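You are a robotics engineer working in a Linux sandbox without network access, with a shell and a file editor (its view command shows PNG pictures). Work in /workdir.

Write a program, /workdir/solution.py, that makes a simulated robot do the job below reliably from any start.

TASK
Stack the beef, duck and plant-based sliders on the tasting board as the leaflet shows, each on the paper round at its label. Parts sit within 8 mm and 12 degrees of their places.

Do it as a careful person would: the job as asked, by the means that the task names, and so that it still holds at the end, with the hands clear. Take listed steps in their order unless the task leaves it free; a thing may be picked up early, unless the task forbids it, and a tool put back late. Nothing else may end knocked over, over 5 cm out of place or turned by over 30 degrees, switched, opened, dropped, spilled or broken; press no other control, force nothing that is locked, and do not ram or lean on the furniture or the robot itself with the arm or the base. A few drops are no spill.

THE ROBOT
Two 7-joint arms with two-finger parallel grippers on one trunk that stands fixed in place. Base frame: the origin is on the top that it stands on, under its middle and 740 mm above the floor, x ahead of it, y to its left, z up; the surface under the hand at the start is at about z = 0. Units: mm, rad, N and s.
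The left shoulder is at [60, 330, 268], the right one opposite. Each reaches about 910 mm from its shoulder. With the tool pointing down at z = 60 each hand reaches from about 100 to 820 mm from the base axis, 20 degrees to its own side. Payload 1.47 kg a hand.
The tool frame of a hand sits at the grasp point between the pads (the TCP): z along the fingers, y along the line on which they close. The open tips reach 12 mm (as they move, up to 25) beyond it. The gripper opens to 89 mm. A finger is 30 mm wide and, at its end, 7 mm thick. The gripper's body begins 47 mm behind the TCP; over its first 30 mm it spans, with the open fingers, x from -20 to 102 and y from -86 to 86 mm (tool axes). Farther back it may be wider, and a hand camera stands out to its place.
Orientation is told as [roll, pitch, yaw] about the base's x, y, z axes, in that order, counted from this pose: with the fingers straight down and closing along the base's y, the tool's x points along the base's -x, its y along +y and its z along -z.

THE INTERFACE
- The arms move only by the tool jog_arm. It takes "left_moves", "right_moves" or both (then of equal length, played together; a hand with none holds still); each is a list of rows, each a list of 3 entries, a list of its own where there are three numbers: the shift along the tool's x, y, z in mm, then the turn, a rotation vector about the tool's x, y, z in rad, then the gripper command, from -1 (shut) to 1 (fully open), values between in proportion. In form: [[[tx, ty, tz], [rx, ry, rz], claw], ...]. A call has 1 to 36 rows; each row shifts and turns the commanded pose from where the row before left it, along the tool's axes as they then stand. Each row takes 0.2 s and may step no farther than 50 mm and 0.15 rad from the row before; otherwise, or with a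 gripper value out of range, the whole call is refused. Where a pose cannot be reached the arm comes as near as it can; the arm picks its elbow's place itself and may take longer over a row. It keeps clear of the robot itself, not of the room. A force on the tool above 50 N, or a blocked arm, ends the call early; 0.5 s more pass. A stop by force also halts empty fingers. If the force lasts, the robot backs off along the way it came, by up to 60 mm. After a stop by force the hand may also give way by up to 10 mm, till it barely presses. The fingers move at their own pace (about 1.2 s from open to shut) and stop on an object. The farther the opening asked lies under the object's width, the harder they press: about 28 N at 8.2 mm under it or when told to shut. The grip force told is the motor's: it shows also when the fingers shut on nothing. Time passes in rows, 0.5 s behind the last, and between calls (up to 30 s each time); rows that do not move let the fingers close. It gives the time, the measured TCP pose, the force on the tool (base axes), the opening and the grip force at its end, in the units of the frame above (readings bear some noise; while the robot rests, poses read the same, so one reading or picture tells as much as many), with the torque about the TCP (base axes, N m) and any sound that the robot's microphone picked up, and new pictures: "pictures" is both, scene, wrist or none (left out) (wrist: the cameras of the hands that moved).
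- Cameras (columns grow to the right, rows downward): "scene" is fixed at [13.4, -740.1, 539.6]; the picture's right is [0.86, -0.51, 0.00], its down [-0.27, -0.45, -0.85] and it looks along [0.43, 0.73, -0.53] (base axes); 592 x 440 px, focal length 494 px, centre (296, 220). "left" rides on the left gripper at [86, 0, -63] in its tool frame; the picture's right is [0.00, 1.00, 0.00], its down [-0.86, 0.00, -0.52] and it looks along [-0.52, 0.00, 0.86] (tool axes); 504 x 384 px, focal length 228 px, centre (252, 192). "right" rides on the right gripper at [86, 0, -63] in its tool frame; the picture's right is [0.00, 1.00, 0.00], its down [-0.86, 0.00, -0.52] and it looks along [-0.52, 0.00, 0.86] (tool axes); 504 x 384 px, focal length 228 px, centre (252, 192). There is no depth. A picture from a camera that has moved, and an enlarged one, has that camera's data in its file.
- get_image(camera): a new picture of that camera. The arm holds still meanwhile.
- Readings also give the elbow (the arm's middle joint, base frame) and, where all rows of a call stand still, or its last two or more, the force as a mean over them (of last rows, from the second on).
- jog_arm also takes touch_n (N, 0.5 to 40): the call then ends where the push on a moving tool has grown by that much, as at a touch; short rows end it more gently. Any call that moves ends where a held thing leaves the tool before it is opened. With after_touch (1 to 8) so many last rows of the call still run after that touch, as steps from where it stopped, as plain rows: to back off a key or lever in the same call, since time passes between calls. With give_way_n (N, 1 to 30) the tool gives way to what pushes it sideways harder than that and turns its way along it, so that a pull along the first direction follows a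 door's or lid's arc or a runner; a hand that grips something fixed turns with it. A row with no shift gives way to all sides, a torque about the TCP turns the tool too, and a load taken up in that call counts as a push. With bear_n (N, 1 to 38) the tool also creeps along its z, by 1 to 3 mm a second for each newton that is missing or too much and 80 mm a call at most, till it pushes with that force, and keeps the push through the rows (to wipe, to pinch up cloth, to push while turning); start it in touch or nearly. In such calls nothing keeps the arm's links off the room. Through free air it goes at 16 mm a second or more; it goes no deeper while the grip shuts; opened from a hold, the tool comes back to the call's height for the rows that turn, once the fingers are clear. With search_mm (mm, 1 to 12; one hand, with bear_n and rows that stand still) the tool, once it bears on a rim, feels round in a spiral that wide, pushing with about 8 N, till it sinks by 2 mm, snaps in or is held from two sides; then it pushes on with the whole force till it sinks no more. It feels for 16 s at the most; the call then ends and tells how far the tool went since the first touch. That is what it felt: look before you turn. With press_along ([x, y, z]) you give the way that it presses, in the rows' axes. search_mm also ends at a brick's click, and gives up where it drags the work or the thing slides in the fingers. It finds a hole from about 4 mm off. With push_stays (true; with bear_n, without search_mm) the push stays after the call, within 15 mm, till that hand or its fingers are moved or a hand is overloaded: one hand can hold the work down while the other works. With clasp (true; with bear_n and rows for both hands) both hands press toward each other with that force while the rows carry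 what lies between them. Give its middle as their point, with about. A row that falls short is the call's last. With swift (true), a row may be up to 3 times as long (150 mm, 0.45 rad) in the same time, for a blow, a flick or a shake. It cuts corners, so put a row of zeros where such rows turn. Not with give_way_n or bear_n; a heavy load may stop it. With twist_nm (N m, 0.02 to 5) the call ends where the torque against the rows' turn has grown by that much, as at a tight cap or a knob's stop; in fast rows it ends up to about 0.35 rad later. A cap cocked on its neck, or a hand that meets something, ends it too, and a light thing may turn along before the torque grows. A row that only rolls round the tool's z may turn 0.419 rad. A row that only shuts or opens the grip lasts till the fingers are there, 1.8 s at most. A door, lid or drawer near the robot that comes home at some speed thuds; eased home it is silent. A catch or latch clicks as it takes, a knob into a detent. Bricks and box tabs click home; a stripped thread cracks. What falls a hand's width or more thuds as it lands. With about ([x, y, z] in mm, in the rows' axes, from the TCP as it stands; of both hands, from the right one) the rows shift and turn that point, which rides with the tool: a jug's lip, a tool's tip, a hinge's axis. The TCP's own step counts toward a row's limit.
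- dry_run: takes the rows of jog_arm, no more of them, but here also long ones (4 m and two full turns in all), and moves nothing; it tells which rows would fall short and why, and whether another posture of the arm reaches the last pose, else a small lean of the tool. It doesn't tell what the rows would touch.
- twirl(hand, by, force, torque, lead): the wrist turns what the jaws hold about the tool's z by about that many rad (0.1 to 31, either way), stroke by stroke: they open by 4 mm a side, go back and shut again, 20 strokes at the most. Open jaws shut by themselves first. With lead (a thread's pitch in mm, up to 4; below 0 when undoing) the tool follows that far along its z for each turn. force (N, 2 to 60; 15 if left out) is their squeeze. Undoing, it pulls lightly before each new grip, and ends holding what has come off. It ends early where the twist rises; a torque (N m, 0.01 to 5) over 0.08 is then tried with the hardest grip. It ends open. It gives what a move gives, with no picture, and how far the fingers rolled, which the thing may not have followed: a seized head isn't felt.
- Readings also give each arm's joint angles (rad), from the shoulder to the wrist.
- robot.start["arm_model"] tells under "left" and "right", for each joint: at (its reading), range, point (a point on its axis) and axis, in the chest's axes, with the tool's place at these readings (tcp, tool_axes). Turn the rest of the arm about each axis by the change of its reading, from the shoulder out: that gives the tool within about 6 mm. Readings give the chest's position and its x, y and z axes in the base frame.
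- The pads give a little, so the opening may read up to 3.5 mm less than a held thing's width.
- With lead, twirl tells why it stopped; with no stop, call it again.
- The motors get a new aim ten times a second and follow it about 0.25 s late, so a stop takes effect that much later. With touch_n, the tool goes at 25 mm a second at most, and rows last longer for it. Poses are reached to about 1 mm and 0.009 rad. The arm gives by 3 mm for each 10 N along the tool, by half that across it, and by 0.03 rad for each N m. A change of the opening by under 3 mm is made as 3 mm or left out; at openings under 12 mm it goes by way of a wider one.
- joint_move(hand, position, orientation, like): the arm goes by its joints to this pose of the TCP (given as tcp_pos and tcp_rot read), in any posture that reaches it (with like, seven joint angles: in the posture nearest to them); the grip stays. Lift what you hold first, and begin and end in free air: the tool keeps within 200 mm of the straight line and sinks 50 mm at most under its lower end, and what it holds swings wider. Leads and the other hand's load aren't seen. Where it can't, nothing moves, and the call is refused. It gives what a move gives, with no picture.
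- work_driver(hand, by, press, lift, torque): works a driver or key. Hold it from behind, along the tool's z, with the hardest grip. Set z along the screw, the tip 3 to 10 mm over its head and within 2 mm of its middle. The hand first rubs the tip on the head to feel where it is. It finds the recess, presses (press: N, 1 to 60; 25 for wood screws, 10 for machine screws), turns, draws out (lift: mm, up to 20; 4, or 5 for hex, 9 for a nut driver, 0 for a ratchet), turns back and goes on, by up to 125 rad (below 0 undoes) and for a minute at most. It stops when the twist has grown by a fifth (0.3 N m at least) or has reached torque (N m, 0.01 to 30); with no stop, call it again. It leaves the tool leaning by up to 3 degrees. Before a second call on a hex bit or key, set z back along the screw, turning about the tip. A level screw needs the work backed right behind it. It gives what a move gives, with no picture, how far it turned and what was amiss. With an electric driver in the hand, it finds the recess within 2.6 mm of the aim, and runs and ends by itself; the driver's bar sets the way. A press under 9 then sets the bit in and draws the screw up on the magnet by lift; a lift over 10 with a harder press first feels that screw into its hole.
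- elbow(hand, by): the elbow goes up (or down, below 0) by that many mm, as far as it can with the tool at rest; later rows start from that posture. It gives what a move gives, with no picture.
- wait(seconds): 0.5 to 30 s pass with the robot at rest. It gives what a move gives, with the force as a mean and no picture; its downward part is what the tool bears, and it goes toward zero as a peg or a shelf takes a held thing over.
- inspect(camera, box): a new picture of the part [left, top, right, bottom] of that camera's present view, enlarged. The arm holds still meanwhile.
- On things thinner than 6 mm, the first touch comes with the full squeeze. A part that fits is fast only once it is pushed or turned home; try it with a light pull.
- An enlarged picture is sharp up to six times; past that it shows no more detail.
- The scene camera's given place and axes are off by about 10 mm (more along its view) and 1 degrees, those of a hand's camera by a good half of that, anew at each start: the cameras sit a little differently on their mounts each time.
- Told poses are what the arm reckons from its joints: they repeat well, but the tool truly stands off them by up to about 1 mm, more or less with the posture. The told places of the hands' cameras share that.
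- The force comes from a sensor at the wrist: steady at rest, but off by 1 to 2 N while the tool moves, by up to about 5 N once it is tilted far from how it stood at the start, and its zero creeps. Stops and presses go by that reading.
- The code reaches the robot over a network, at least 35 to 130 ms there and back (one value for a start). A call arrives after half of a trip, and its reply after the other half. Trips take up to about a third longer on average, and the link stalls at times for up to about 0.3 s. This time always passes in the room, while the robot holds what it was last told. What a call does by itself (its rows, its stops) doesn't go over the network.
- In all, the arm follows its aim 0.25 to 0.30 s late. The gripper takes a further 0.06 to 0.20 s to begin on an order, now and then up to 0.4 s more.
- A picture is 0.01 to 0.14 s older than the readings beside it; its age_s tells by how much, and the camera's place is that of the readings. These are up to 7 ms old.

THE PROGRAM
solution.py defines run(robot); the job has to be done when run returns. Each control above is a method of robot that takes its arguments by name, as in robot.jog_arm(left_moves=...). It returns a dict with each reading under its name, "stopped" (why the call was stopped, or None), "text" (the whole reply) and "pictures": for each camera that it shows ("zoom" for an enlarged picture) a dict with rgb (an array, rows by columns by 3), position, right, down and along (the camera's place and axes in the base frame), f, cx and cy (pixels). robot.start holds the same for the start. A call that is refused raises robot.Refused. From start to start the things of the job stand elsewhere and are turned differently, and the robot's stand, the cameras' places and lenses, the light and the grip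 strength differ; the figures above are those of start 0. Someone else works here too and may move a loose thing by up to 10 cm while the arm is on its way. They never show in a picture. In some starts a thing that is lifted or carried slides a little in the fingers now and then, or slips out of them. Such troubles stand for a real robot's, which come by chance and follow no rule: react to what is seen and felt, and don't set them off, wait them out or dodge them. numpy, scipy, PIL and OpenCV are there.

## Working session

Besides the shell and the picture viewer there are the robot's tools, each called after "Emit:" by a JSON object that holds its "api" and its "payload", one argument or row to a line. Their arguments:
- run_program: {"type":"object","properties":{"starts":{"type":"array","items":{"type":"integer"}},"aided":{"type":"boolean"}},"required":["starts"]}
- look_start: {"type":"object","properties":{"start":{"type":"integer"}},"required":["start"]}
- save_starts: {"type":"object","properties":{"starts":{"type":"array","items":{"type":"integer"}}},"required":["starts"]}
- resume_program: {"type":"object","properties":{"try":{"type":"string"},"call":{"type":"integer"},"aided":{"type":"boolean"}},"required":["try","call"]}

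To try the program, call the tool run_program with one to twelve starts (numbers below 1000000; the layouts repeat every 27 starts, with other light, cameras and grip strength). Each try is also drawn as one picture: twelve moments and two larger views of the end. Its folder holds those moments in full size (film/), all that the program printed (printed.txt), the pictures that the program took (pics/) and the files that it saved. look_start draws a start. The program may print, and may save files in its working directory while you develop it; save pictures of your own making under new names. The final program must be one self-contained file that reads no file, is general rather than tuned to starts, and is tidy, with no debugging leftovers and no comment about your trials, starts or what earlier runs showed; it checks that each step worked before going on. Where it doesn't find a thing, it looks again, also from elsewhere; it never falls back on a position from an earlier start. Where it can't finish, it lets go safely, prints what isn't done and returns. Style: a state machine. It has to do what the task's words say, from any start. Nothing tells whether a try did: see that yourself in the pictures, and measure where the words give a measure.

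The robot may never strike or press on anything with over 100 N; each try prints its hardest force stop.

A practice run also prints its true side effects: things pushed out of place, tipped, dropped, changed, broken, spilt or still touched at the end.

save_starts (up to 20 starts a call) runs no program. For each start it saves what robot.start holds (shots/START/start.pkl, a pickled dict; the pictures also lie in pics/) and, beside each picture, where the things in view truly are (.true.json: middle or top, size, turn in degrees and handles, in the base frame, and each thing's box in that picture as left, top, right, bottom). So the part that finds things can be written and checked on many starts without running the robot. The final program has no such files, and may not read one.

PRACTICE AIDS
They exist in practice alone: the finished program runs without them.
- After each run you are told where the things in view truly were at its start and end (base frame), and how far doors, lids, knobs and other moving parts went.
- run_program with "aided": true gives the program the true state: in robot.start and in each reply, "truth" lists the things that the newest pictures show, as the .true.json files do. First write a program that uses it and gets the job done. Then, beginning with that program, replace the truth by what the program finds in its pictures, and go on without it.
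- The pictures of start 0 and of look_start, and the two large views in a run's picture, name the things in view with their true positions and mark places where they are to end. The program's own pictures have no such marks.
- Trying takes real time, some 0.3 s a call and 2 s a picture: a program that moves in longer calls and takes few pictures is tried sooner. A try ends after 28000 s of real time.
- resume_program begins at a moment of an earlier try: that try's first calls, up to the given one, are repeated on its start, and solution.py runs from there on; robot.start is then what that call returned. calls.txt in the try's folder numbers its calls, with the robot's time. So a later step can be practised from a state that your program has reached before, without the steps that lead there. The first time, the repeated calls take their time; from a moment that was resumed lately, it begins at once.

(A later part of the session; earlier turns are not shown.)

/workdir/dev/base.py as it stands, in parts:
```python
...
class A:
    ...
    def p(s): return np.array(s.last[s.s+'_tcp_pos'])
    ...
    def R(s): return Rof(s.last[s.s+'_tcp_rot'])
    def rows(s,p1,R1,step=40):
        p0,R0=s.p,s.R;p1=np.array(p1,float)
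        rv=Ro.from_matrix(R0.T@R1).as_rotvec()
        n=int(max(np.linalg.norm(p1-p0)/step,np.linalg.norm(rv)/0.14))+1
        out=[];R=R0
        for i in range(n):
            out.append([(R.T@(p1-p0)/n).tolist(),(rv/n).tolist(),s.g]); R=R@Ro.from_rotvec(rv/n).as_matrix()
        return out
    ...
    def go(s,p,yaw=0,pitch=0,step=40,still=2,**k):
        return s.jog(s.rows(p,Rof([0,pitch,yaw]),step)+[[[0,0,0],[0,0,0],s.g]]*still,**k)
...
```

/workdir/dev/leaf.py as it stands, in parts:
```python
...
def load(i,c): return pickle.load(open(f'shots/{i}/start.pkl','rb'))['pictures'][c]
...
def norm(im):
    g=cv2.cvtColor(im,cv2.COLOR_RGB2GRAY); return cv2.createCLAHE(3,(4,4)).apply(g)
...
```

```bash
cd /workdir; python3 - <<'E'
import json,pickle,numpy as np
S={'l':np.array([60,330]),'r':np.array([60,-330])}
for i in range(27):
    seen={}
    for c in ['scene','left','right']:
        for x in json.load(open(f'/workdir/shots/{i}/pics/000_{c}.true.json'))['things']:
            seen[(x['name'],tuple(x['centre']))]=x
    d=pickle.load(open(f'/workdir/shots/{i}/start.pkl','rb'))
    t=list(seen.values())
    b=[x for x in t if 'board' in x['name']][0]
    a=np.radians(b['yaw']);u=np.array([np.cos(a),np.sin(a)]);v=np.array([-u[1],u[0]])
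    rounds=np.array([np.array(b['centre'][:2])+u*k*92+v*18 for k in(-1,0,1)])
    bun=np.array([x['centre'][:2] for x in t if 'slider' in x['name']]);fil=np.array([x['centre'][:2] for x in t if 'slice' in x['name'] or 'patty' in x['name']])
    f=lambda P,s:'%3d-%3d'%(np.linalg.norm(P-S[s],axis=1).min(),np.linalg.norm(P-S[s],axis=1).max())
    print(i,'bunL',f(bun,'l'),'bunR',f(bun,'r'),'filR',f(fil,'r'),'filL',f(fil,'l'),'rndL',f(rounds,'l'),'rndR',f(rounds,'r'),'bun',bun.mean(0).round(),'fil',fil.mean(0).round(),'L',np.round(d['left_tcp_pos']),'R',np.round(d['right_tcp_pos']),'f',d['pictures']['left']['f'],d['pictures']['right']['f'])
for i in (8,27,35): 
    d=pickle.load(open(f'/workdir/shots/{i}/start.pkl','rb')); print(d['left_tcp_pos'],d['left_tcp_rot'],d['right_tcp_pos'],d['left_joint angles'],d['right_joint angles'],d['pictures']['left']['position'],d['pictures']['left']['along'])
E
```

```text
0 bunL 232-336 bunR 641-830 filR 195-381 filL 558-778 rndL 294-451 rndR 471-541 bun [334. 354.] fil [ 334. -278.] L [452.  97. 273.] R [ 358. -158.  319.] f 228.2 228.2
1 bunL 247-361 bunR 616-797 filR 142-369 filL 671-850 rndL 378-522 rndR 304-452 bun [354. 312.] fil [ 306. -385.] L [391.  33. 322.] R [ 350. -303.  331.] f 228.2 228.2
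2 bunL 239-344 bunR 547-734 filR 172-358 filL 576-798 rndL 395-456 rndR 288-400 bun [330. 251.] fil [ 316. -306.] L [391.  30. 318.] R [ 410. -417.  314.] f 228.2 228.2
3 bunL 156-263 bunR 624-812 filR 174-355 filL 594-809 rndL 337-519 rndR 428-478 bun [256. 361.] fil [ 319. -321.] L [451. 104. 262.] R [ 395. -241.  317.] f 228.2 228.2
4 bunL 215-395 bunR 470-654 filR 161-403 filL 791-999 rndL 555-568 rndR 169-345 bun [318. 169.] fil [ 244. -545.] L [458. -70. 219.] R [  68. -731.  331.] f 228.2 228.2
5 bunL 247-434 bunR 803-976 filR 239-480 filL 317-525 rndL 170-352 rndR 619-667 bun [348. 512.] fil [265. -34.] L [382. 515. 288.] R [463.   5. 307.] f 228.2 228.2
6 bunL 193-337 bunR 677-858 filR 154-347 filL 537-750 rndL 238-415 rndR 436-470 bun [309. 396.] fil [ 292. -268.] L [371. 124. 340.] R [ 348. -176.  336.] f 228.2 228.2
7 bunL 285-390 bunR 624-813 filR 166-353 filL 596-827 rndL 394-410 rndR 307-466 bun [388. 310.] fil [ 310. -336.] L [384.  77. 313.] R [ 356. -295.  330.] f 228.2 228.2
8 bunL 271-420 bunR 822-1011 filR 170-408 filL 366-592 rndL 261-332 rndR 505-675 bun [322. 548.] fil [ 247. -109.] L [101. 728. 348.] R [462.  18. 340.] f 228.2 228.2
9 bunL 152-263 bunR 659-850 filR 136-327 filL 556-777 rndL 323-434 rndR 353-526 bun [239. 404.] fil [ 278. -299.] L [438. 150. 239.] R [ 401. -232.  317.] f 228.2 228.2
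10 bunL 174-279 bunR 616-802 filR 182-368 filL 578-800 rndL 355-489 rndR 376-521 bun [277. 345.] fil [ 326. -304.] L [381.  92. 341.] R [ 405. -225.  260.] f 228.2 228.2
11 bunL 171-324 bunR 632-809 filR 175-365 filL 581-812 rndL 392-412 rndR 310-484 bun [301. 349.] fil [ 320. -316.] L [381.  91. 330.] R [ 366. -282.  319.] f 228.2 228.2
12 bunL 235-414 bunR 801-982 filR 224-447 filL 312-549 rndL 206-364 rndR 551-634 bun [319. 523.] fil [250. -56.] L [424. 486. 278.] R [390.  30. 315.] f 228.2 228.2
13 bunL 178-285 bunR 671-861 filR 193-395 filL 537-763 rndL 328-433 rndR 373-544 bun [267. 408.] fil [ 338. -257.] L [435. 157. 277.] R [ 411. -214.  312.] f 228.2 228.2
14 bunL 223-342 bunR 647-831 filR 127-335 filL 516-731 rndL 310-467 rndR 426-474 bun [332. 358.] fil [ 271. -255.] L [450. 107. 277.] R [ 406. -221.  287.] f 228.2 228.2
15 bunL 241-390 bunR 688-867 filR 144-364 filL 544-781 rndL 357-491 rndR 443-568 bun [366. 385.] fil [ 305. -285.] L [449. 112. 239.] R [ 416. -204.  311.] f 228.2 228.2
16 bunL 123-236 bunR 623-810 filR 137-361 filL 551-790 rndL 356-475 rndR 406-556 bun [221. 368.] fil [ 303. -295.] L [387.  58. 278.] R [ 351. -174.  346.] f 228.2 228.2
17 bunL 174-275 bunR 620-808 filR 175-363 filL 609-813 rndL 408-424 rndR 297-470 bun [276. 351.] fil [ 320. -329.] L [462.  27. 269.] R [ 374. -272.  346.] f 228.2 228.2
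18 bunL 258-375 bunR 650-836 filR 216-388 filL 446-684 rndL 275-387 rndR 428-516 bun [367. 347.] fil [ 300. -179.] L [408. 218. 254.] R [ 430. -174.  274.] f 228.2 228.2
19 bunL 190-289 bunR 602-790 filR 191-381 filL 588-820 rndL 289-446 rndR 296-464 bun [292. 326.] fil [ 337. -317.] L [389.  40. 328.] R [ 354. -298.  339.] f 228.2 228.2
20 bunL 154-259 bunR 617-805 filR 173-358 filL 590-814 rndL 300-483 rndR 372-429 bun [265. 337.] fil [ 318. -322.] L [385.  70. 330.] R [ 450. -366.  257.] f 228.2 228.2
21 bunL 214-405 bunR 822-996 filR 178-414 filL 372-607 rndL 337-394 rndR 565-721 bun [276. 553.] fil [ 263. -116.] L [390. 457. 282.] R [390. -32. 326.] f 228.2 228.2
22 bunL 243-348 bunR 693-875 filR 181-391 filL 526-754 rndL 251-424 rndR 513-549 bun [336. 404.] fil [ 329. -251.] L [406. 222. 261.] R [ 373. -119.  319.] f 228.2 228.2
23 bunL 171-309 bunR 631-802 filR 142-343 filL 620-806 rndL 387-437 rndR 304-487 bun [291. 348.] fil [ 294. -340.] L [461.  41. 340.] R [ 377. -268.  331.] f 228.2 228.2
24 bunL 197-302 bunR 641-829 filR 138-337 filL 617-802 rndL 328-482 rndR 315-466 bun [297. 366.] fil [ 289. -338.] L [449. 111. 263.] R [ 432. -364.  289.] f 228.2 228.2
25 bunL 285-384 bunR 662-852 filR 129-314 filL 592-795 rndL 376-528 rndR 392-507 bun [388. 354.] fil [ 274. -327.] L [388.  52. 312.] R [ 396. -318.  277.] f 228.2 228.2
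26 bunL 257-356 bunR 650-840 filR 167-368 filL 579-815 rndL 362-494 rndR 373-519 bun [358. 354.] fil [ 320. -316.] L [385.  71. 324.] R [ 380. -264.  324.] f 228.2 228.2
[100.8, 728.2, 347.7] [-0.002, 0.002, -0.001] [462.5, 18.4, 339.9] [-1.415, -0.262, -0.045, 1.969, -0.012, 1.436, 1.682] [0.532, 0.197, 0.208, 1.484, -0.04, 1.466, -2.4] [ 14.7 728.6 411.8] [ 0.5158 -0.0021 -0.8567]
[383.2, 82.2, 316.0] [0.002, 0.0, 0.0] [351.1, -173.2, 335.7] [0.735, -0.244, -0.07, 2.044, -0.017, 1.344, -2.47] [1.077, -0.567, -0.429, 2.197, -0.227, 1.473, -2.409] [297.1  81.8 379.6] [ 0.5179 -0.     -0.8554]
[408.3, 415.5, 279.6] [0.0, 0.0, 0.0] [390.7, 29.6, 331.8] [-0.922, -0.492, 0.562, 2.279, 0.265, 1.297, 2.655] [0.744, 0.033, 0.087, 1.705, -0.003, 1.403, -2.311] [321.9 415.3 343.5] [ 5.171e-01  5.000e-04 -8.559e-01]
```

View /workdir/runs/009_start1/film.png

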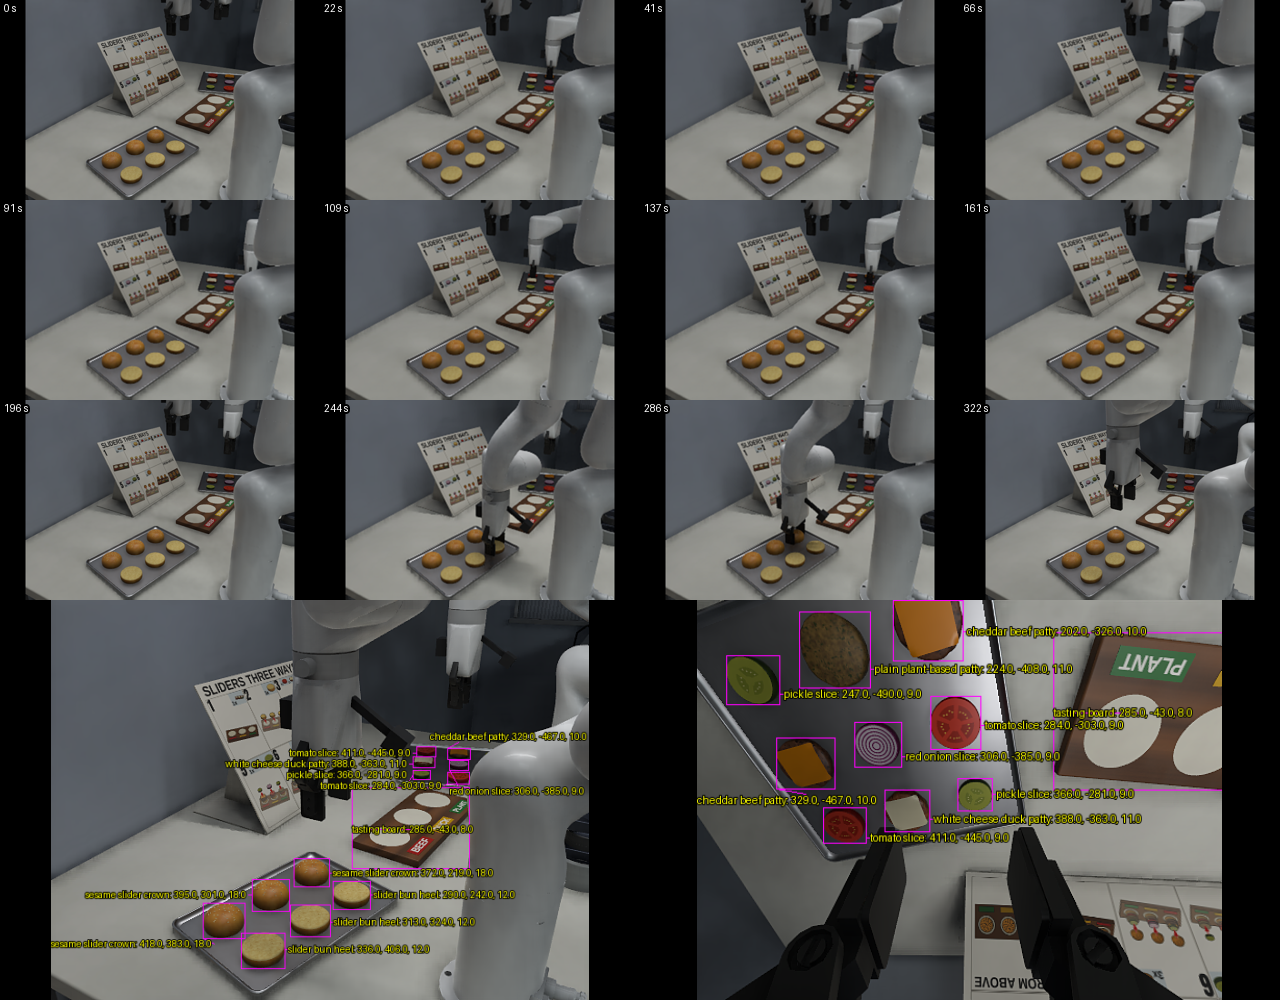

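```bash
cd /workdir; cat dev/base.py > solution.py; cat >> solution.py <<'E'
def run(robot):
    a=A(robot,'right');l=A(robot,'left')
    r=robot.joint_move(hand='left',position=[200,580,260],orientation=[0,0,1.06+np.pi/2],like=[-1.06,-.5,0,2.2,0,1.3,-1.5]); print(r['text'])
    r=robot.joint_move(hand='right',position=[330,-330,150],orientation=[0,0,np.pi],like=[0,-.5,0,2.2,0,1.3,0]); print(r['text'])
    a.last=r
    def test(p,yaw,pitch=0):
        # turn, travel, sink
        R0=a.R;p0=a.p;rows=[]
        d=(yaw-np.pi)
        rows.append([[0,0,0],[0,0,-d],0.5]);R=R0@Ro.from_rotvec([0,0,-d]).as_matrix()
        if pitch:
            rows.append([[0,0,0],[0,pitch,0],0.5]);R=R@Ro.from_rotvec([0,pitch,0]).as_matrix()
        q=np.array([p[0],p[1],100]);rows.append([(R.T@(q-p0)).tolist(),[0,0,0],.5])
        rows.append([(R.T@(np.array(p)-q)).tolist(),[0,0,0],.5])
        return robot.dry_run(right_moves=rows)['text']
    for rad in (120,135,150,170,200):
        for b in (0.,0.7):
            o=''
            for rho in np.arange(15,346,30):
                t=test([60+rad*np.cos(b),-330+rad*np.sin(b),27],b+np.radians(rho))
                o+=' ok' if 'short' not in t else ' --'
                if rho in(75,165) and b==0: print('     ',rad,rho,t)
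            print(rad,b,o)
    for rad in (660,690,705,720,740):
        print(rad,test([60+rad*np.cos(1.),-330+rad*np.sin(1.),60],1+np.pi))
E
```

```text
(no output)
```

Emit:
{"api": "run_program", "payload": {
  "starts": [0],
  "aided": true
}}

```text
start 0: the program ran to its end; ended at 15 s after 127 calls; force stops 0; side effects: none; picture: runs/010_start0/film.png
truly, at the start (base frame, mm): tasting board middle [334.0, 68.0, 8.0], turned -11.0 degrees; slider bun heel middle [274.0, 427.0, 12.0], turned -77.0 degrees; cheddar beef patty middle [245.0, -197.0, 10.0], turned -87.0 degrees; cheddar beef patty middle [338.0, -363.0, 10.0], turned -87.0 degrees; pickle slice middle [253.0, -367.0, 9.0], turned -87.0 degrees; sesame slider crown middle [357.0, 446.0, 18.0], turned -77.0 degrees; slider bun heel middle [292.0, 344.0, 12.0], turned -77.0 degrees; white cheese duck patty middle [419.0, -275.0, 11.0], turned -87.0 degrees; tomato slice middle [330.0, -194.0, 9.0], turned -87.0 degrees; red onion slice middle [334.0, -278.0, 9.0], turned -87.0 degrees; sesame slider crown middle [375.0, 363.0, 18.0], turned -77.0 degrees; slider bun heel middle [310.0, 261.0, 12.0], turned -77.0 degrees; tomato slice middle [423.0, -359.0, 9.0], turned -87.0 degrees; plain plant-based patty middle [249.0, -282.0, 11.0], turned -87.0 degrees; pickle slice middle [415.0, -190.0, 9.0], turned -87.0 degrees; sesame slider crown middle [393.0, 280.0, 18.0], turned -77.0 degrees
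truly, at the end (base frame, mm): tasting board middle [334.0, 68.0, 8.0], turned -11.0 degrees; slider bun heel middle [274.0, 427.0, 12.0], turned -77.0 degrees; cheddar beef patty middle [245.0, -197.0, 10.0], turned -87.0 degrees; cheddar beef patty middle [338.0, -363.0, 10.0], turned -87.0 degrees; pickle slice middle [253.0, -367.0, 9.0], turned -87.0 degrees; sesame slider crown middle [357.0, 446.0, 18.0], turned -77.0 degrees; slider bun heel middle [292.0, 344.0, 12.0], turned -77.0 degrees; white cheese duck patty middle [419.0, -275.0, 11.0], turned -87.0 degrees; tomato slice middle [330.0, -194.0, 9.0], turned -87.0 degrees; red onion slice middle [334.0, -278.0, 9.0], turned -87.0 degrees; sesame slider crown middle [375.0, 363.0, 18.0], turned -77.0 degrees; slider bun heel middle [310.0, 261.0, 12.0], turned -77.0 degrees; tomato slice middle [423.0, -359.0, 9.0], turned -87.0 degrees; plain plant-based patty middle [249.0, -282.0, 11.0], turned -87.0 degrees; pickle slice middle [415.0, -190.0, 9.0], turned -87.0 degrees; sesame slider crown middle [393.0, 280.0, 18.0], turned -77.0 degrees
0]
chest axes: [[1.0, 0.0, 0.0], [0.0, 1.0, 0.0], [0.0, 0.0, 1.0]]
      120 75 right hand would fall short: row 2, 3 (row 2: the arm would meet the robot's body; short by 32.0 mm and 0.0 rad; no clear posture reaches the last pose from here)
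      120 165 right hand would fall short: row 2, 3 (row 2: joint 2, 4 at its end (1 is at the shoulder); short by 16.0 mm and 0.0 rad; no clear posture reaches the last pose from here; it does with the tool turned by [-0.244, 0.07, 0.0] rad about the base axes)
120 0.0  -- -- -- -- -- -- -- -- -- -- -- --
120 0.7  -- -- -- -- -- -- -- -- -- -- -- --
      135 75 right hand would fall short: row 2, 3 (row 2: the arm would meet the robot's body; short by 16.0 mm and 0.0 rad; no clear posture reaches the last pose from here)
      135 165 right hand would fall short: row 3 (row 3: joint 2, 4 at its end (1 is at the shoulder); short by 74.0 mm and 0.0 rad; another posture of the arm reaches the last pose)
135 0.0  -- -- -- -- -- -- -- -- -- -- -- --
135 0.7  -- -- -- -- -- -- -- -- -- -- -- --
      150 75 right hand would fall short: row 3 (row 3: the arm would meet the robot's body; short by 74.0 mm and 0.0 rad; no clear posture reaches the last pose from here; it does with the tool turned by [-0.122, 0.227, 0.0] rad about the base axes)
      150 165 right hand would fall short: row 3 (row 3: joint 2, 4 at its end (1 is at the shoulder); short by 56.0 mm and 0.0 rad; another posture of the arm reaches the last pose)
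150 0.0  -- -- -- -- -- -- -- -- -- -- -- --
150 0.7  -- -- -- -- -- -- -- -- -- -- -- --
      170 75 right hand would fall short: row 3 (row 3: the arm would meet the robot's body; short by 27.0 mm and 0.0 rad; another posture of the arm reaches the last pose)
      170 165 right hand would fall short: row 3 (row 3: the arm would meet the robot's body; short by 27.0 mm and 0.0 rad; another posture of the arm reaches the last pose)
170 0.0  -- -- -- -- -- -- -- -- -- -- -- --
170 0.7  -- -- -- -- -- -- -- -- -- -- -- --
      200 75 every row is in reach
      200 165 every row is in reach
200 0.0  -- ok ok ok ok ok ok ok ok ok ok ok
200 0.7  -- ok ok ok ok ok ok ok ok ok ok ok
660 every row is in reach
690 every row is in reach
705 every row is in reach
720 every row is in reach
740 right hand would fall short: row 2, 3 (row 2: the arm is stretched; short by 22.0 mm and 0.0 rad; no clear posture reaches the last pose from here; it does with the tool turned by [0.227, -0.14, 0.0] rad about the base axes)
```

```bash
cd /workdir; cat $(ls -d runs/*|tail -1)/printed.txt | cut -c1-330
```

```text
clock: 2.2
left_tcp_pos: [199.0, 580.3, 259.4]
left_tcp_rot: [-0.002, 0.0, 2.632]
left_contact_force: [0.0, 0.1, 0.0]
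left_torque: [-0.01, 0.0, 0.0]
left_grip_width: 88.8
left_finger_force: 0.1
left_joint angles: [-0.817, -0.682, -0.195, 2.529, -0.129, 1.286, -1.443]
left_elbow: [-47.2, 231.0, 528.2]
right_tcp_pos: [358.0, -157.4, 318.5]
right_tcp_rot: [0.0, 0.0, 0.0]
right_contact_force: [-0.4, 0.1, 0.2]
right_torque: [-0.02, -0.06, 0.0]
right_grip_width: 88.8
right_finger_force: 0.1
right_joint angles: [1.068, -0.513, -0.422, 2.213, -0.206, 1.405, -2.412]
right_elbow: [30.0, -429.9, 547.0]
chest position: [-0.1, 0.0, 268.0]
chest axes: [[1.0, 0.0001, 0.0], [-0.0001, 1.0, 0.0], [0.0, 0.0, 1.0]]
clock: 5.4
left_tcp_pos: [200.3, 580.4, 259.6]
left_tcp_rot: [-0.002, 0.002, 2.634]
left_contact_force: [0.0, -0.1, 0.2]
left_torque: [0.01, 0.01, 0.0]
left_grip_width: 88.8
left_finger_force: 0.0
left_joint angles: [-0.815, -0.681, -0.195, 2.527, -0.126, 1.286, -1.442]
left_elbow: [-46.0, 232.1, 528.2]
right_tcp_pos: [329.1, -330.6, 149.0]
right_tcp_rot: [-0.004, -0.002, 3.14]
right_contact_force: [0.3, 0.7, 0.0]
right_torque: [-0.1, 0.05, 0.0]
right_grip_width: 88.8
right_finger_force: 0.0
right_joint angles: [-0.461, -0.684, 0.464, 2.815, 0.351, 0.988, -0.286]
right_elbow: [-63.0, -243.1, 525.1]
chest position: [-0.1, 0.0, 268.0]
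chest axes: [[1.0, 0.0, 0.0], [0.0, 1.0, 0.0], [0.0, 0.0, 1.0]]
      120 75 right hand would fall short: row 2, 3 (row 2: the arm would meet the robot's body; short by 32.0 mm and 0.0 rad; no clear posture reaches the last pose from here)
      120 165 right hand would fall short: row 2, 3 (row 2: joint 2, 4 at its end (1 is at the shoulder); short by 16.0 mm and 0.0 rad; no clear posture reaches the last pose from here; it does with the tool turned by [-0.244, 0.07, 0.0] rad about the base axes)
120 0.0  -- -- -- -- -- -- -- -- -- -- -- --
120 0.7  -- -- -- -- -- -- -- -- -- -- -- --
      135 75 right hand would fall short: row 2, 3 (row 2: the arm would meet the robot's body; short by 16.0 mm and 0.0 rad; no clear posture reaches the last pose from here)
      135 165 right hand would fall short: row 3 (row 3: joint 2, 4 at its end (1 is at the shoulder); short by 74.0 mm and 0.0 rad; another posture of the arm reaches the last pose)
135 0.0  -- -- -- -- -- -- -- -- -- -- -- --
135 0.7  -- -- -- -- -- -- -- -- -- -- -- --
      150 75 right hand would fall short: row 3 (row 3: the arm would meet the robot's body; short by 74.0 mm and 0.0 rad; no clear posture reaches the last pose from here; it does with the tool turned by [-0.122, 0.227, 0.0] rad about the base axes)
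      150 165 right hand would fall short: row 3 (row 3: joint 2, 4 at its end (1 is at the shoulder); short by 56.0 mm and 0.0 rad; another posture of the arm reaches the last pose)
150 0.0  -- -- -- -- -- -- -- -- -- -- -- --
150 0.7  -- -- -- -- -- -- -- -- -- -- -- --
      170 75 right hand would fall short: row 3 (row 3: the arm would meet the robot's body; short by 27.0 mm and 0.0 rad; another posture of the arm reaches the last pose)
      170 165 right hand would fall short: row 3 (row 3: the arm would meet the robot's body; short by 27.0 mm and 0.0 rad; another posture of the arm reaches the last pose)
170 0.0  -- -- -- -- -- -- -- -- -- -- -- --
170 0.7  -- -- -- -- -- -- -- -- -- -- -- --
      200 75 every row is in reach
      200 165 every row is in reach
200 0.0  -- ok ok ok ok ok ok ok ok ok ok ok
200 0.7  -- ok ok ok ok ok ok ok ok ok ok ok
660 every row is in reach
690 every row is in reach
705 every row is in reach
720 every row is in reach
740 right hand would fall short: row 2, 3 (row 2: the arm is stretched; short by 22.0 mm and 0.0 rad; no clear posture reaches the last pose from here; it does with the tool turned by [0.227, -0.14, 0.0] rad about the base axes)
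```

```bash
cd /workdir; cat dev/base.py > solution.py; cat >> solution.py <<'E'
def run(robot):
    a=A(robot,'right');l=A(robot,'left')
    l.go([334,100,200],0.0,pitch=0.5,pictures='wrist')
    robot.inspect(camera='left',box=[126,60,378,252])
    r=robot.joint_move(hand='left',position=[200,580,260],orientation=[0,0,1.06+np.pi/2],like=[-1.06,-.5,0,2.2,0,1.3,-1.5])
    r=robot.joint_move(hand='right',position=[300,-330,100],orientation=[0,0,np.pi],like=[0,-.5,0,2.2,0,1.3,0]); print(r['right_joint angles'])
    a.last=r
    def test(p,yaw,pitch=0):
        R0=a.R;p0=a.p;rows=[]
        d=(yaw-np.pi)
        rows.append([[0,0,0],[0,0,-d],0.5]);R=R0@Ro.from_rotvec([0,0,-d]).as_matrix()
        if pitch:
            rows.append([[0,0,0],[0,pitch,0],0.5]);R=R@Ro.from_rotvec([0,pitch,0]).as_matrix()
        q=np.array([p[0],p[1],90]);rows.append([(R.T@(q-p0)).tolist(),[0,0,0],.5])
        rows.append([(R.T@(np.array(p)-q)).tolist(),[0,0,0],.5])
        return robot.dry_run(right_moves=rows)['text']
    for rad in (100,110,120,135,150,165,180,190):
        for b in (0.,0.7):
            o=''
            for rho in (120,150,180,210,240):
                ok=None
                for lean in range(max(0,int((175-rad)/4.3)//2*2),32,2):
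                    t=test([60+rad*np.cos(b),-330+rad*np.sin(b),27],b+np.radians(rho),-np.radians(lean))
                    if 'short' not in t: ok=lean;break
                o+=f' {ok}'
            print(rad,b,o)
E
```

```text
(no output)
```

Emit:
{"api": "run_program", "payload": {
  "starts": [0],
  "aided": true
}}

```text
start 0: the program ran to its end; ended at 36 s after 381 calls; force stops 0; side effects: none; picture: runs/011_start0/film.png
truly, at the start (base frame, mm): tasting board middle [334.0, 68.0, 8.0], turned -11.0 degrees; slider bun heel middle [274.0, 427.0, 12.0], turned -77.0 degrees; cheddar beef patty middle [245.0, -197.0, 10.0], turned -87.0 degrees; cheddar beef patty middle [338.0, -363.0, 10.0], turned -87.0 degrees; pickle slice middle [253.0, -367.0, 9.0], turned -87.0 degrees; sesame slider crown middle [357.0, 446.0, 18.0], turned -77.0 degrees; slider bun heel middle [292.0, 344.0, 12.0], turned -77.0 degrees; white cheese duck patty middle [419.0, -275.0, 11.0], turned -87.0 degrees; tomato slice middle [330.0, -194.0, 9.0], turned -87.0 degrees; red onion slice middle [334.0, -278.0, 9.0], turned -87.0 degrees; sesame slider crown middle [375.0, 363.0, 18.0], turned -77.0 degrees; slider bun heel middle [310.0, 261.0, 12.0], turned -77.0 degrees; tomato slice middle [423.0, -359.0, 9.0], turned -87.0 degrees; plain plant-based patty middle [249.0, -282.0, 11.0], turned -87.0 degrees; pickle slice middle [415.0, -190.0, 9.0], turned -87.0 degrees; sesame slider crown middle [393.0, 280.0, 18.0], turned -77.0 degrees
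truly, at the end (base frame, mm): tasting board middle [334.0, 68.0, 8.0], turned -11.0 degrees; slider bun heel middle [274.0, 427.0, 12.0], turned -77.0 degrees; cheddar beef patty middle [245.0, -197.0, 10.0], turned -87.0 degrees; cheddar beef patty middle [338.0, -363.0, 10.0], turned -87.0 degrees; pickle slice middle [253.0, -367.0, 9.0], turned -87.0 degrees; sesame slider crown middle [357.0, 446.0, 18.0], turned -77.0 degrees; slider bun heel middle [292.0, 344.0, 12.0], turned -77.0 degrees; white cheese duck patty middle [419.0, -275.0, 11.0], turned -87.0 degrees; tomato slice middle [330.0, -194.0, 9.0], turned -87.0 degrees; red onion slice middle [334.0, -278.0, 9.0], turned -87.0 degrees; sesame slider crown middle [375.0, 363.0, 18.0], turned -77.0 degrees; slider bun heel middle [310.0, 261.0, 12.0], turned -77.0 degrees; tomato slice middle [423.0, -359.0, 9.0], turned -87.0 degrees; plain plant-based patty middle [249.0, -282.0, 11.0], turned -87.0 degrees; pickle slice middle [415.0, -190.0, 9.0], turned -87.0 degrees; sesame slider crown middle [393.0, 280.0, 18.0], turned -77.0 degrees
[-0.552, -0.754, 0.663, 2.971, 0.569, 0.894, -0.414]
100 0.0  None None 20 None None
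100 0.7  None None 18 None None
110 0.0  None None 16 None None
110 0.7  None None 16 18 None
120 0.0  None 16 14 16 None
120 0.7  None 16 14 16 None
135 0.0  None 12 12 12 None
135 0.7  18 12 12 12 18
150 0.0  14 10 8 10 12
150 0.7  14 10 10 10 14
165 0.0  8 8 6 6 8
165 0.7  12 8 8 8 10
180 0.0  6 2 2 2 0
180 0.7  8 4 4 2 2
190 0.0  2 0 0 0 0
190 0.7  4 2 2 0 0
```

```bash
cd /workdir; d=$(ls -d runs/*|tail -1); python3 - $d <<'E'
import cv2,json,numpy as np,sys
f=sys.argv[1]+'/pics/002_zoom'
c={k:np.array(v) for k,v in json.load(open(f+'.json')).items()}; im=cv2.imread(f+'.png')
a=np.radians(-11);u=np.array([np.cos(a),np.sin(a),0]);v=np.array([-u[1],u[0],0]);s=4
R=np.array([c['right'],c['down'],c['along']]);K=np.array([[c['f'],0,c['cx']-.5],[0,c['f'],c['cy']-.5],[0,0,1]])
H=K@R@np.column_stack([u/s,-v/s,np.array([334,68,16.])-u*170+v*90-c['position']])
w=cv2.warpPerspective(im,H,(340*s,180*s),flags=cv2.WARP_INVERSE_MAP|cv2.INTER_CUBIC)
cv2.imwrite('view/a.png',w)
g=w[...,0]
for name,m in (('dark',(g<85)),('light',g>=85)):
    n,l,st,ce=cv2.connectedComponentsWithStats(m.astype(np.uint8))
    for k in range(1,n):
        if st[k,4]>8000:
            r=cv2.minAreaRect(np.argwhere(l==k)[:,::-1].astype(np.float32)); print(name,np.round([ce[k][0]/s-170,90-ce[k][1]/s],1),np.round([r[0][0]/s-170,90-r[0][1]/s],1),np.round(np.array(r[1])/s,1),round(r[2],1),round(2*np.sqrt(st[k,4]/np.pi)/s,1))
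E
```

```text
dark [47.  -0.6] [16.1  0.1] [307.2 179.7] 0.0 217.4
light [-89.5  -0.7] [-55.4   0.1] [179.8 229.2] 90.0 139.8
light [-89.5  10.3] [-89.5  10.4] [70.2 70. ] 90.0 70.3
light [ 2.9 10.5] [ 2.9 10.6] [69.8 70. ] 45.0 70.1
```

View /workdir/view/a.png

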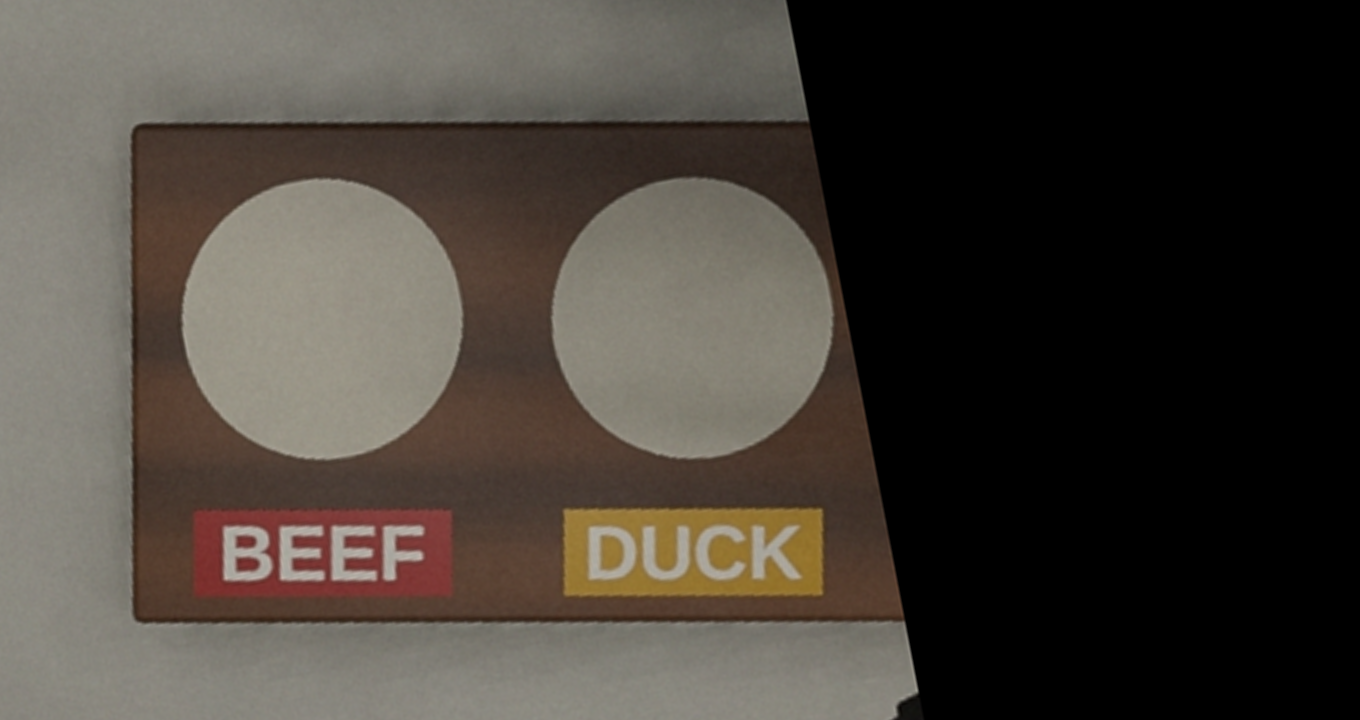

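```bash
cd /workdir; df -h . | tail -1; ls runs/009_start1/pics | head -20; cat > dev/aided.py <<'E'
import pickle
from collections import namedtuple
import numpy as np
from scipy.spatial.transform import Rotation

Kind = namedtuple("Kind", "width height squeeze stiffness square")
KINDS = {
    "heel": Kind(56, 16, 6.0, 0.7, False),
    "crown": Kind(56, 28, 4.5, 1.6, False),
    "cheddar": Kind(56, 11, 1.1, 3.2, True),
    "duck": Kind(54, 13, 2.5, 1.8, True),
    "plant": Kind(55, 14, 3.0, 1.4, False),
    "tomato": Kind(50, 10, 5.0, 0.5, False),
    "onion": Kind(46, 9, 2.2, 2.0, False),
    "pickle": Kind(40, 9, 4.5, 0.8, False),
}
NAMES = {'slider bun heel':'heel','sesame slider crown':'crown','cheddar beef patty':'cheddar','white cheese duck patty':'duck','plain plant-based patty':'plant','tomato slice':'tomato','red onion slice':'onion','pickle slice':'pickle'}
RECIPE = (("heel", "heel", "heel"), ("cheddar", "duck", "tomato"), ("cheddar", "tomato", "plant"),
          ("pickle", "onion", "pickle"), ("crown", "crown", "crown"))
DOWN = np.diag([-1.0, 1.0, -1.0])
Pose = namedtuple("Pose", "x y z yaw lean", defaults=(0.0,))
LOG=[]

def axes(yaw, lean=0.0):
    return Rotation.from_euler("xyz", [0, -lean, yaw]).as_matrix() @ DOWN
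def wrap(a, period=2*np.pi):
    return (a + period/2) % period - period/2
def tip(w): return float(np.interp(w,[30,40,50,56,65,75,89],[25,24.4,23,21.9,20.2,17.5,12.4]))
def drop(w,lean): return tip(w)*np.cos(lean)+15*abs(np.sin(lean))

class Arm:
    def __init__(self, robot, side):
        self.robot, self.side = robot, side
        self.sign = 1 if side == "left" else -1
        self.base = np.array(robot.start["arm_model"][side]["point"][0][:2])
        self.reply = robot.start
        self.opening = 89.0
    def read(self, n): return self.reply[f"{self.side}_{n}"]
    @property
    def position(self): return np.array(self.read("tcp_pos"))
    @property
    def axes(self): return Rotation.from_euler("xyz", self.read("tcp_rot")).as_matrix() @ DOWN
    def polar(self, xy):
        d = np.array(xy[:2]) - self.base
        return np.hypot(*d), np.arctan2(d[1], d[0])
    def unwrap(self, xy, yaw):
        b = self.polar(xy)[1]
        return b + (yaw - b) % (2*np.pi)
    @property
    def pose(self):
        _, pitch, yaw = self.read("tcp_rot")
        mid = self.polar(self.position)[1] + np.pi + self.sign*self.read("joint angles")[6]
        return Pose(*self.position, mid + wrap(yaw - mid), -pitch)
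    def rows(self, path, step, turn=0.14):
        rows, last, frame = [], np.array(self.pose), self.axes
        claw = 2*self.opening/89 - 1
        for goal in map(np.array, path):
            n = int(max(np.linalg.norm((goal-last)[:3])/step, np.linalg.norm((goal-last)[3:])/turn)) + 1
            for i in range(1, n+1):
                nxt = axes(*(last + (goal-last)*i/n)[3:])
                rows.append([(frame.T @ (goal-last)[:3]/n).tolist(), Rotation.from_matrix(frame.T @ nxt).as_rotvec().tolist(), claw])
                frame = nxt
            last = goal
        return rows
    def still(self): return [[0,0,0],[0,0,0],2*self.opening/89-1]
    def move(self, path, step=40, **opt):
        rows = self.rows(path, step, 0.13)
        for i in range(0, len(rows), 36):
            self.reply = self.robot.jog_arm(**{self.side+"_moves": rows[i:i+36]}, **opt)
            if self.reply["stopped"]: break
        if self.reply["stopped"] and 'as much as was asked' not in self.reply["stopped"]: print('   STOP',self.position,self.reply["stopped"], [l for l in self.reply['text'].split('\n') if 'sound' in l or 'short' in l])
        elif 'short' in self.reply['text']: print('   SHORT',self.reply['text'])
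        return self.reply["stopped"]
    def reaches(self, path):
        return "short" not in self.robot.dry_run(**{self.side+"_moves": self.rows(path, 400, 1.0)})["text"]
    def open_to(self, w):
        self.opening = w
        self.reply = self.robot.jog_arm(**{self.side+"_moves": [self.still()]})
        for _ in range(4):
            if abs(self.read("grip_width") - w) < 2.5: break
            self.reply = self.robot.wait(seconds=0.5)
    def force(self):
        f=[self.read("finger_force")]
        for _ in range(2):
            self.reply = self.robot.wait(seconds=0.5); f.append(self.read("finger_force"))
        return float(np.mean(f))
    def route(self, goal, height, start=None):
        start = start or self.pose
        def staging(p):
            r, b = self.polar(p)
            r = max(r, 235)
            return Pose(*(self.base + r*np.array([np.cos(b), np.sin(b)])), height, p.yaw, p.lean)
        a, b = staging(start), staging(goal)
        mid = staging(Pose(*((np.array(a)+np.array(b))/2)))
        path = [start._replace(z=height), a, mid, b, goal._replace(z=height), goal]
        out=[]; last=start
        for p in path:
            if np.linalg.norm((np.array(p)-np.array(last))*[1,1,1,100,100])>1.5 or p is goal: out.append(p); last=p
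        return out
    def look(self, tag, **info):
        self.reply = self.robot.jog_arm(**{self.side+"_moves": [self.still()]}, pictures='wrist') if 0 else {**self.reply, **self.robot.get_image(camera=self.side)}
        c=self.reply['pictures'][self.side]
        LOG.append(dict(tag=tag,side=self.side,pos=self.position,axes=self.axes,width=self.read('grip_width'),truth=self.reply['truth'],cam={k:v for k,v in c.items() if k!='rgb'},**info))
        return self.reply['truth']

def lean_needed(arm, xy):
    return np.radians(max(0, (197 - arm.polar(xy)[0])*0.225))

class Job:
    def __init__(s, robot):
        s.robot=robot; s.arms={k:Arm(robot,k) for k in ('left','right')}; s.parts=[]; s.board=None; s.tops=[16.,16.,16.]
    def note(s,truth):
        for t in truth:
            if t['name']=='tasting board': s.board=(np.array(t['centre'][:2]),np.radians(t['yaw']))
            if t['name'] in NAMES:
                k=NAMES[t['name']]; xy=np.array(t['centre'][:2])
                s.parts=[p for p in s.parts if not(p['kind']==k and np.linalg.norm(p['xy']-xy)<30)]
                s.parts.append(dict(kind=k,xy=xy,yaw=np.radians(t['yaw']),floor=t['foot_top_z'][0],t=t))
    def round(s,i):
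        c,a=s.board; u=np.array([np.cos(a),np.sin(a)]); v=np.array([-u[1],u[0]])
        return c+u*(i-1)*95+v*14
    def park(s,arm):
        goal=Pose(arm.base[0]+160,arm.base[1]+arm.sign*250,240,0)
        goal=goal._replace(yaw=arm.unwrap(goal,arm.sign*2.4))
        arm.move(arm.route(goal,max(200,arm.position[2])))
    def plan(s,arm,part,target):
        k=KINDS[part['kind']]
        lean=max(lean_needed(arm,part['xy']),lean_needed(arm,target))
        def cost(xy,yaw):
            r,b=arm.polar(xy); rho=abs((yaw-b)%(2*np.pi)-np.pi)
            c=0.1*rho**2+1e3*(rho>2.4)
            if r<215: c+=1e3*(rho>(0.5 if r<165 else 0.9))+rho**2
            front=xy[0]+max(-102*np.cos(yaw),80*abs(np.sin(yaw)))
            c+=(max(0,front-450)/30)**2
            c+=1e3*(r+247*np.sin(lean)*np.cos(rho)>724)
            return c
        Y=np.radians(np.arange(0,360,5)); opts=[]
        for y in Y:
            cand=[y-part['yaw']+s.board[1]+q*np.pi/2 for q in range(4)] if k.square else Y
            c0=cost(part['xy'],y)+(wrap(y-part['yaw'],np.pi/2)**2*3 if k.square else 0)
            y0=arm.unwrap(part['xy'],y)
            c,z=min((cost(target,z)+0.05*(arm.unwrap(target,z)-y0)**2+0.3*np.sin(z-s.board[1])**2,z) for z in cand)
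            opts.append((c0+c,y0,arm.unwrap(target,z)))
        c,y0,y1=min(opts)
        return c,y0,y1,lean
    def run(s):
        s.note(s.robot.start['truth'])
        for a in s.arms.values(): a.reply=s.robot.wait(seconds=.5); s.park(a)
        for a in s.arms.values():
            for y in (560,330,80):
                g=Pose(300,a.sign*y,260,0); g=g._replace(yaw=a.unwrap(g,a.sign*np.pi/2 if y<500 else a.sign*1.7))
                a.move(a.route(g,260)); s.note(a.look('survey'))
            c,b=s.board
            for yaw,z,back in ((0.3,170,30),(1.5,110,10),(2.6,200,-10)):
                yaw=a.sign*yaw
                xy=c-back*np.array([np.cos(yaw),np.sin(yaw)])
                g=Pose(*xy,z,a.unwrap(xy,yaw))
                a.move(a.route(g,max(z,a.position[2]))); s.note(a.look('calib'))
            s.park(a)
        cur=None
        for li,layer in enumerate(RECIPE):
            arm=s.arms['left' if layer[0] in('heel','crown') else 'right']
            if cur and cur is not arm: s.park(cur)
            cur=arm
            for i in sorted(range(3),key=lambda i:-arm.polar(s.round(i))[0]):
                for attempt in range(4):
                    if s.one(arm,layer[i],i): break
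        s.park(cur)
    def free(s,kind):
        return [p for p in s.parts if p['kind']==kind and not any(np.linalg.norm(p['xy']-s.round(i))<12 and p['floor']<s.tops[i]-4 and p['floor']>14 for i in range(3))]
    def one(s,arm,kind,i):
        k=KINDS[kind]; target=s.round(i)
        c=s.free(kind)
        if not c: print('none',kind); return True
        part=min(c,key=lambda p:np.linalg.norm(p['xy']-target))
        for _ in range(3):
            cost,y0,y1,lean=s.plan(arm,part,target)
            wo=k.width+12; arm.opening=wo
            ahead=np.array([np.cos(y0),np.sin(y0)])
            xy=part['xy']-ahead*np.sin(lean)*(tip(k.width)-15)
            g=Pose(*xy,part['floor']+drop(wo,lean)+45,y0,lean)
            arm.move(arm.route(g,max(max(s.tops)+60,g.z)))
            old=part['xy']; s.parts=[p for p in s.parts if p is not part]
            s.note(arm.look('pre',kind=kind,xy=old))
            c=s.free(kind)
            if not c: print('gone',kind); return True
            part=min(c,key=lambda p:np.linalg.norm(p['xy']-old))
            if np.linalg.norm(part['xy']-old)<3: break
            print('   MOVED',kind,old,part['t'])
        arm.move([g._replace(z=part['floor']+k.height+4+drop(wo,lean))],20)
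        st=arm.move([g._replace(z=part['floor']-4+drop(wo,lean))],2.5,touch_n=2)
        floor=arm.position[2]-drop(wo,lean)
        if floor>part['floor']+3:
            print('   BLOCKED',kind,floor,part['t']); arm.look('blocked',kind=kind); arm.move([g],20); s.parts=[p for p in s.parts if p is not part]; s.note(arm.look('pre',kind=kind,xy=part['xy'])); return False
        zg=floor+1.0+drop(k.width-k.squeeze-1,lean)
        arm.move([g._replace(z=zg)],5)
        sq=k.squeeze; tr=[]
        for _ in range(5):
            arm.open_to(k.width-sq); f=arm.force(); tr.append((round(sq,1),round(k.width-arm.read('grip_width'),1),round(f,1)))
            if f>=(1.0 if kind=='tomato' else 1.7): break
            sq+=float(np.clip((2.8-f)/k.stiffness,0.5,2)); arm.open_to(k.width-sq+5)
        hold=arm.position[2]-floor
        arm.look('grip',kind=kind)
        print(kind,i,'c%.1f lean %.0f rho %.1f %.1f sq %.0f'%(cost,np.degrees(lean),y0-arm.polar(xy)[1],y1-arm.polar(target)[1],np.degrees(wrap(y0-part['yaw'],np.pi/2))),'floor %.1f'%floor,tr,'t',arm.reply['clock'],end=' ')
        s.parts=[p for p in s.parts if p is not part]
        def inhand(tr):
            t=min([t for t in tr if NAMES.get(t['name'])==kind],key=lambda t:np.linalg.norm(np.array(t['centre'])-arm.position),default=None)
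            if t is None: return None
            return t,arm.axes.T@(np.array(t['centre'])-arm.position)
        def lost():
            arm.open_to(k.width+12); arm.move([arm.pose._replace(z=max(arm.position[2],150))]); tr=arm.look('lost',kind=kind); print('   LOST',inhand(tr)); s.note(tr); return False
        height=max(max(s.tops),32 if arm.side=='left' else 18)+14+hold
        if arm.move([g._replace(z=height)],15): return lost()
        t,o=inhand(arm.look('lifted',kind=kind))
        ahead=np.array([np.cos(y1),np.sin(y1)])
        xy=target-(axes(y1,lean)@o)[:2]
        if arm.move(arm.route(Pose(*xy,height,y1,lean),height),25): return lost()
        tr=arm.look('over',kind=kind,slot=i,top=s.tops[i]); t,o2=inhand(tr)
        s.note([x for x in tr if x['name']=='tasting board']); target=s.round(i)
        print('hand',o.round(0),o2.round(0),t['tilt'],'ff',arm.read('finger_force'),end=' ')
        xy=target-(axes(y1,lean)@o2)[:2]
        g=Pose(*xy,s.tops[i]+hold+0.3,y1,lean)
        if arm.move([g._replace(z=height),g._replace(z=g.z+7)],15): return lost()
        st=arm.move([g],2,touch_n=2.5)
        if st: print('touch at %.1f'%(arm.position[2]-g.z),end=' ')
        arm.look('down',kind=kind,slot=i,top=s.tops[i])
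        arm.open_to(k.width+10)
        arm.move([g._replace(z=g.z+50)],15)
        tr=arm.look('placed',kind=kind,slot=i,top=s.tops[i]); t,_=inhand(tr)
        print('err',(np.array(t['centre'][:2])-target).round(0),t['foot_top_z'],'tilt',t['tilt'],'dyaw %.0f'%np.degrees(wrap(np.radians(t['yaw'])-s.board[1],np.pi/2)))
        s.tops[i]+=k.height
        return True

def run(robot):
    try: Job(robot).run()
    finally: pickle.dump(LOG,open('log.pkl','wb'))
E
cp dev/aided.py solution.py
```

```text
/dev/vda        252G  1.6G   80G   2% /
000_left.json
000_left.png
000_right.json
000_right.png
000_scene.json
000_scene.png
002_right.json
002_right.png
024_right.json
024_right.png
025_right.json
025_right.png
047_right.json
047_right.png
049_right.json
049_right.png
070_right.json
070_right.png
072_right.json
072_right.png
```

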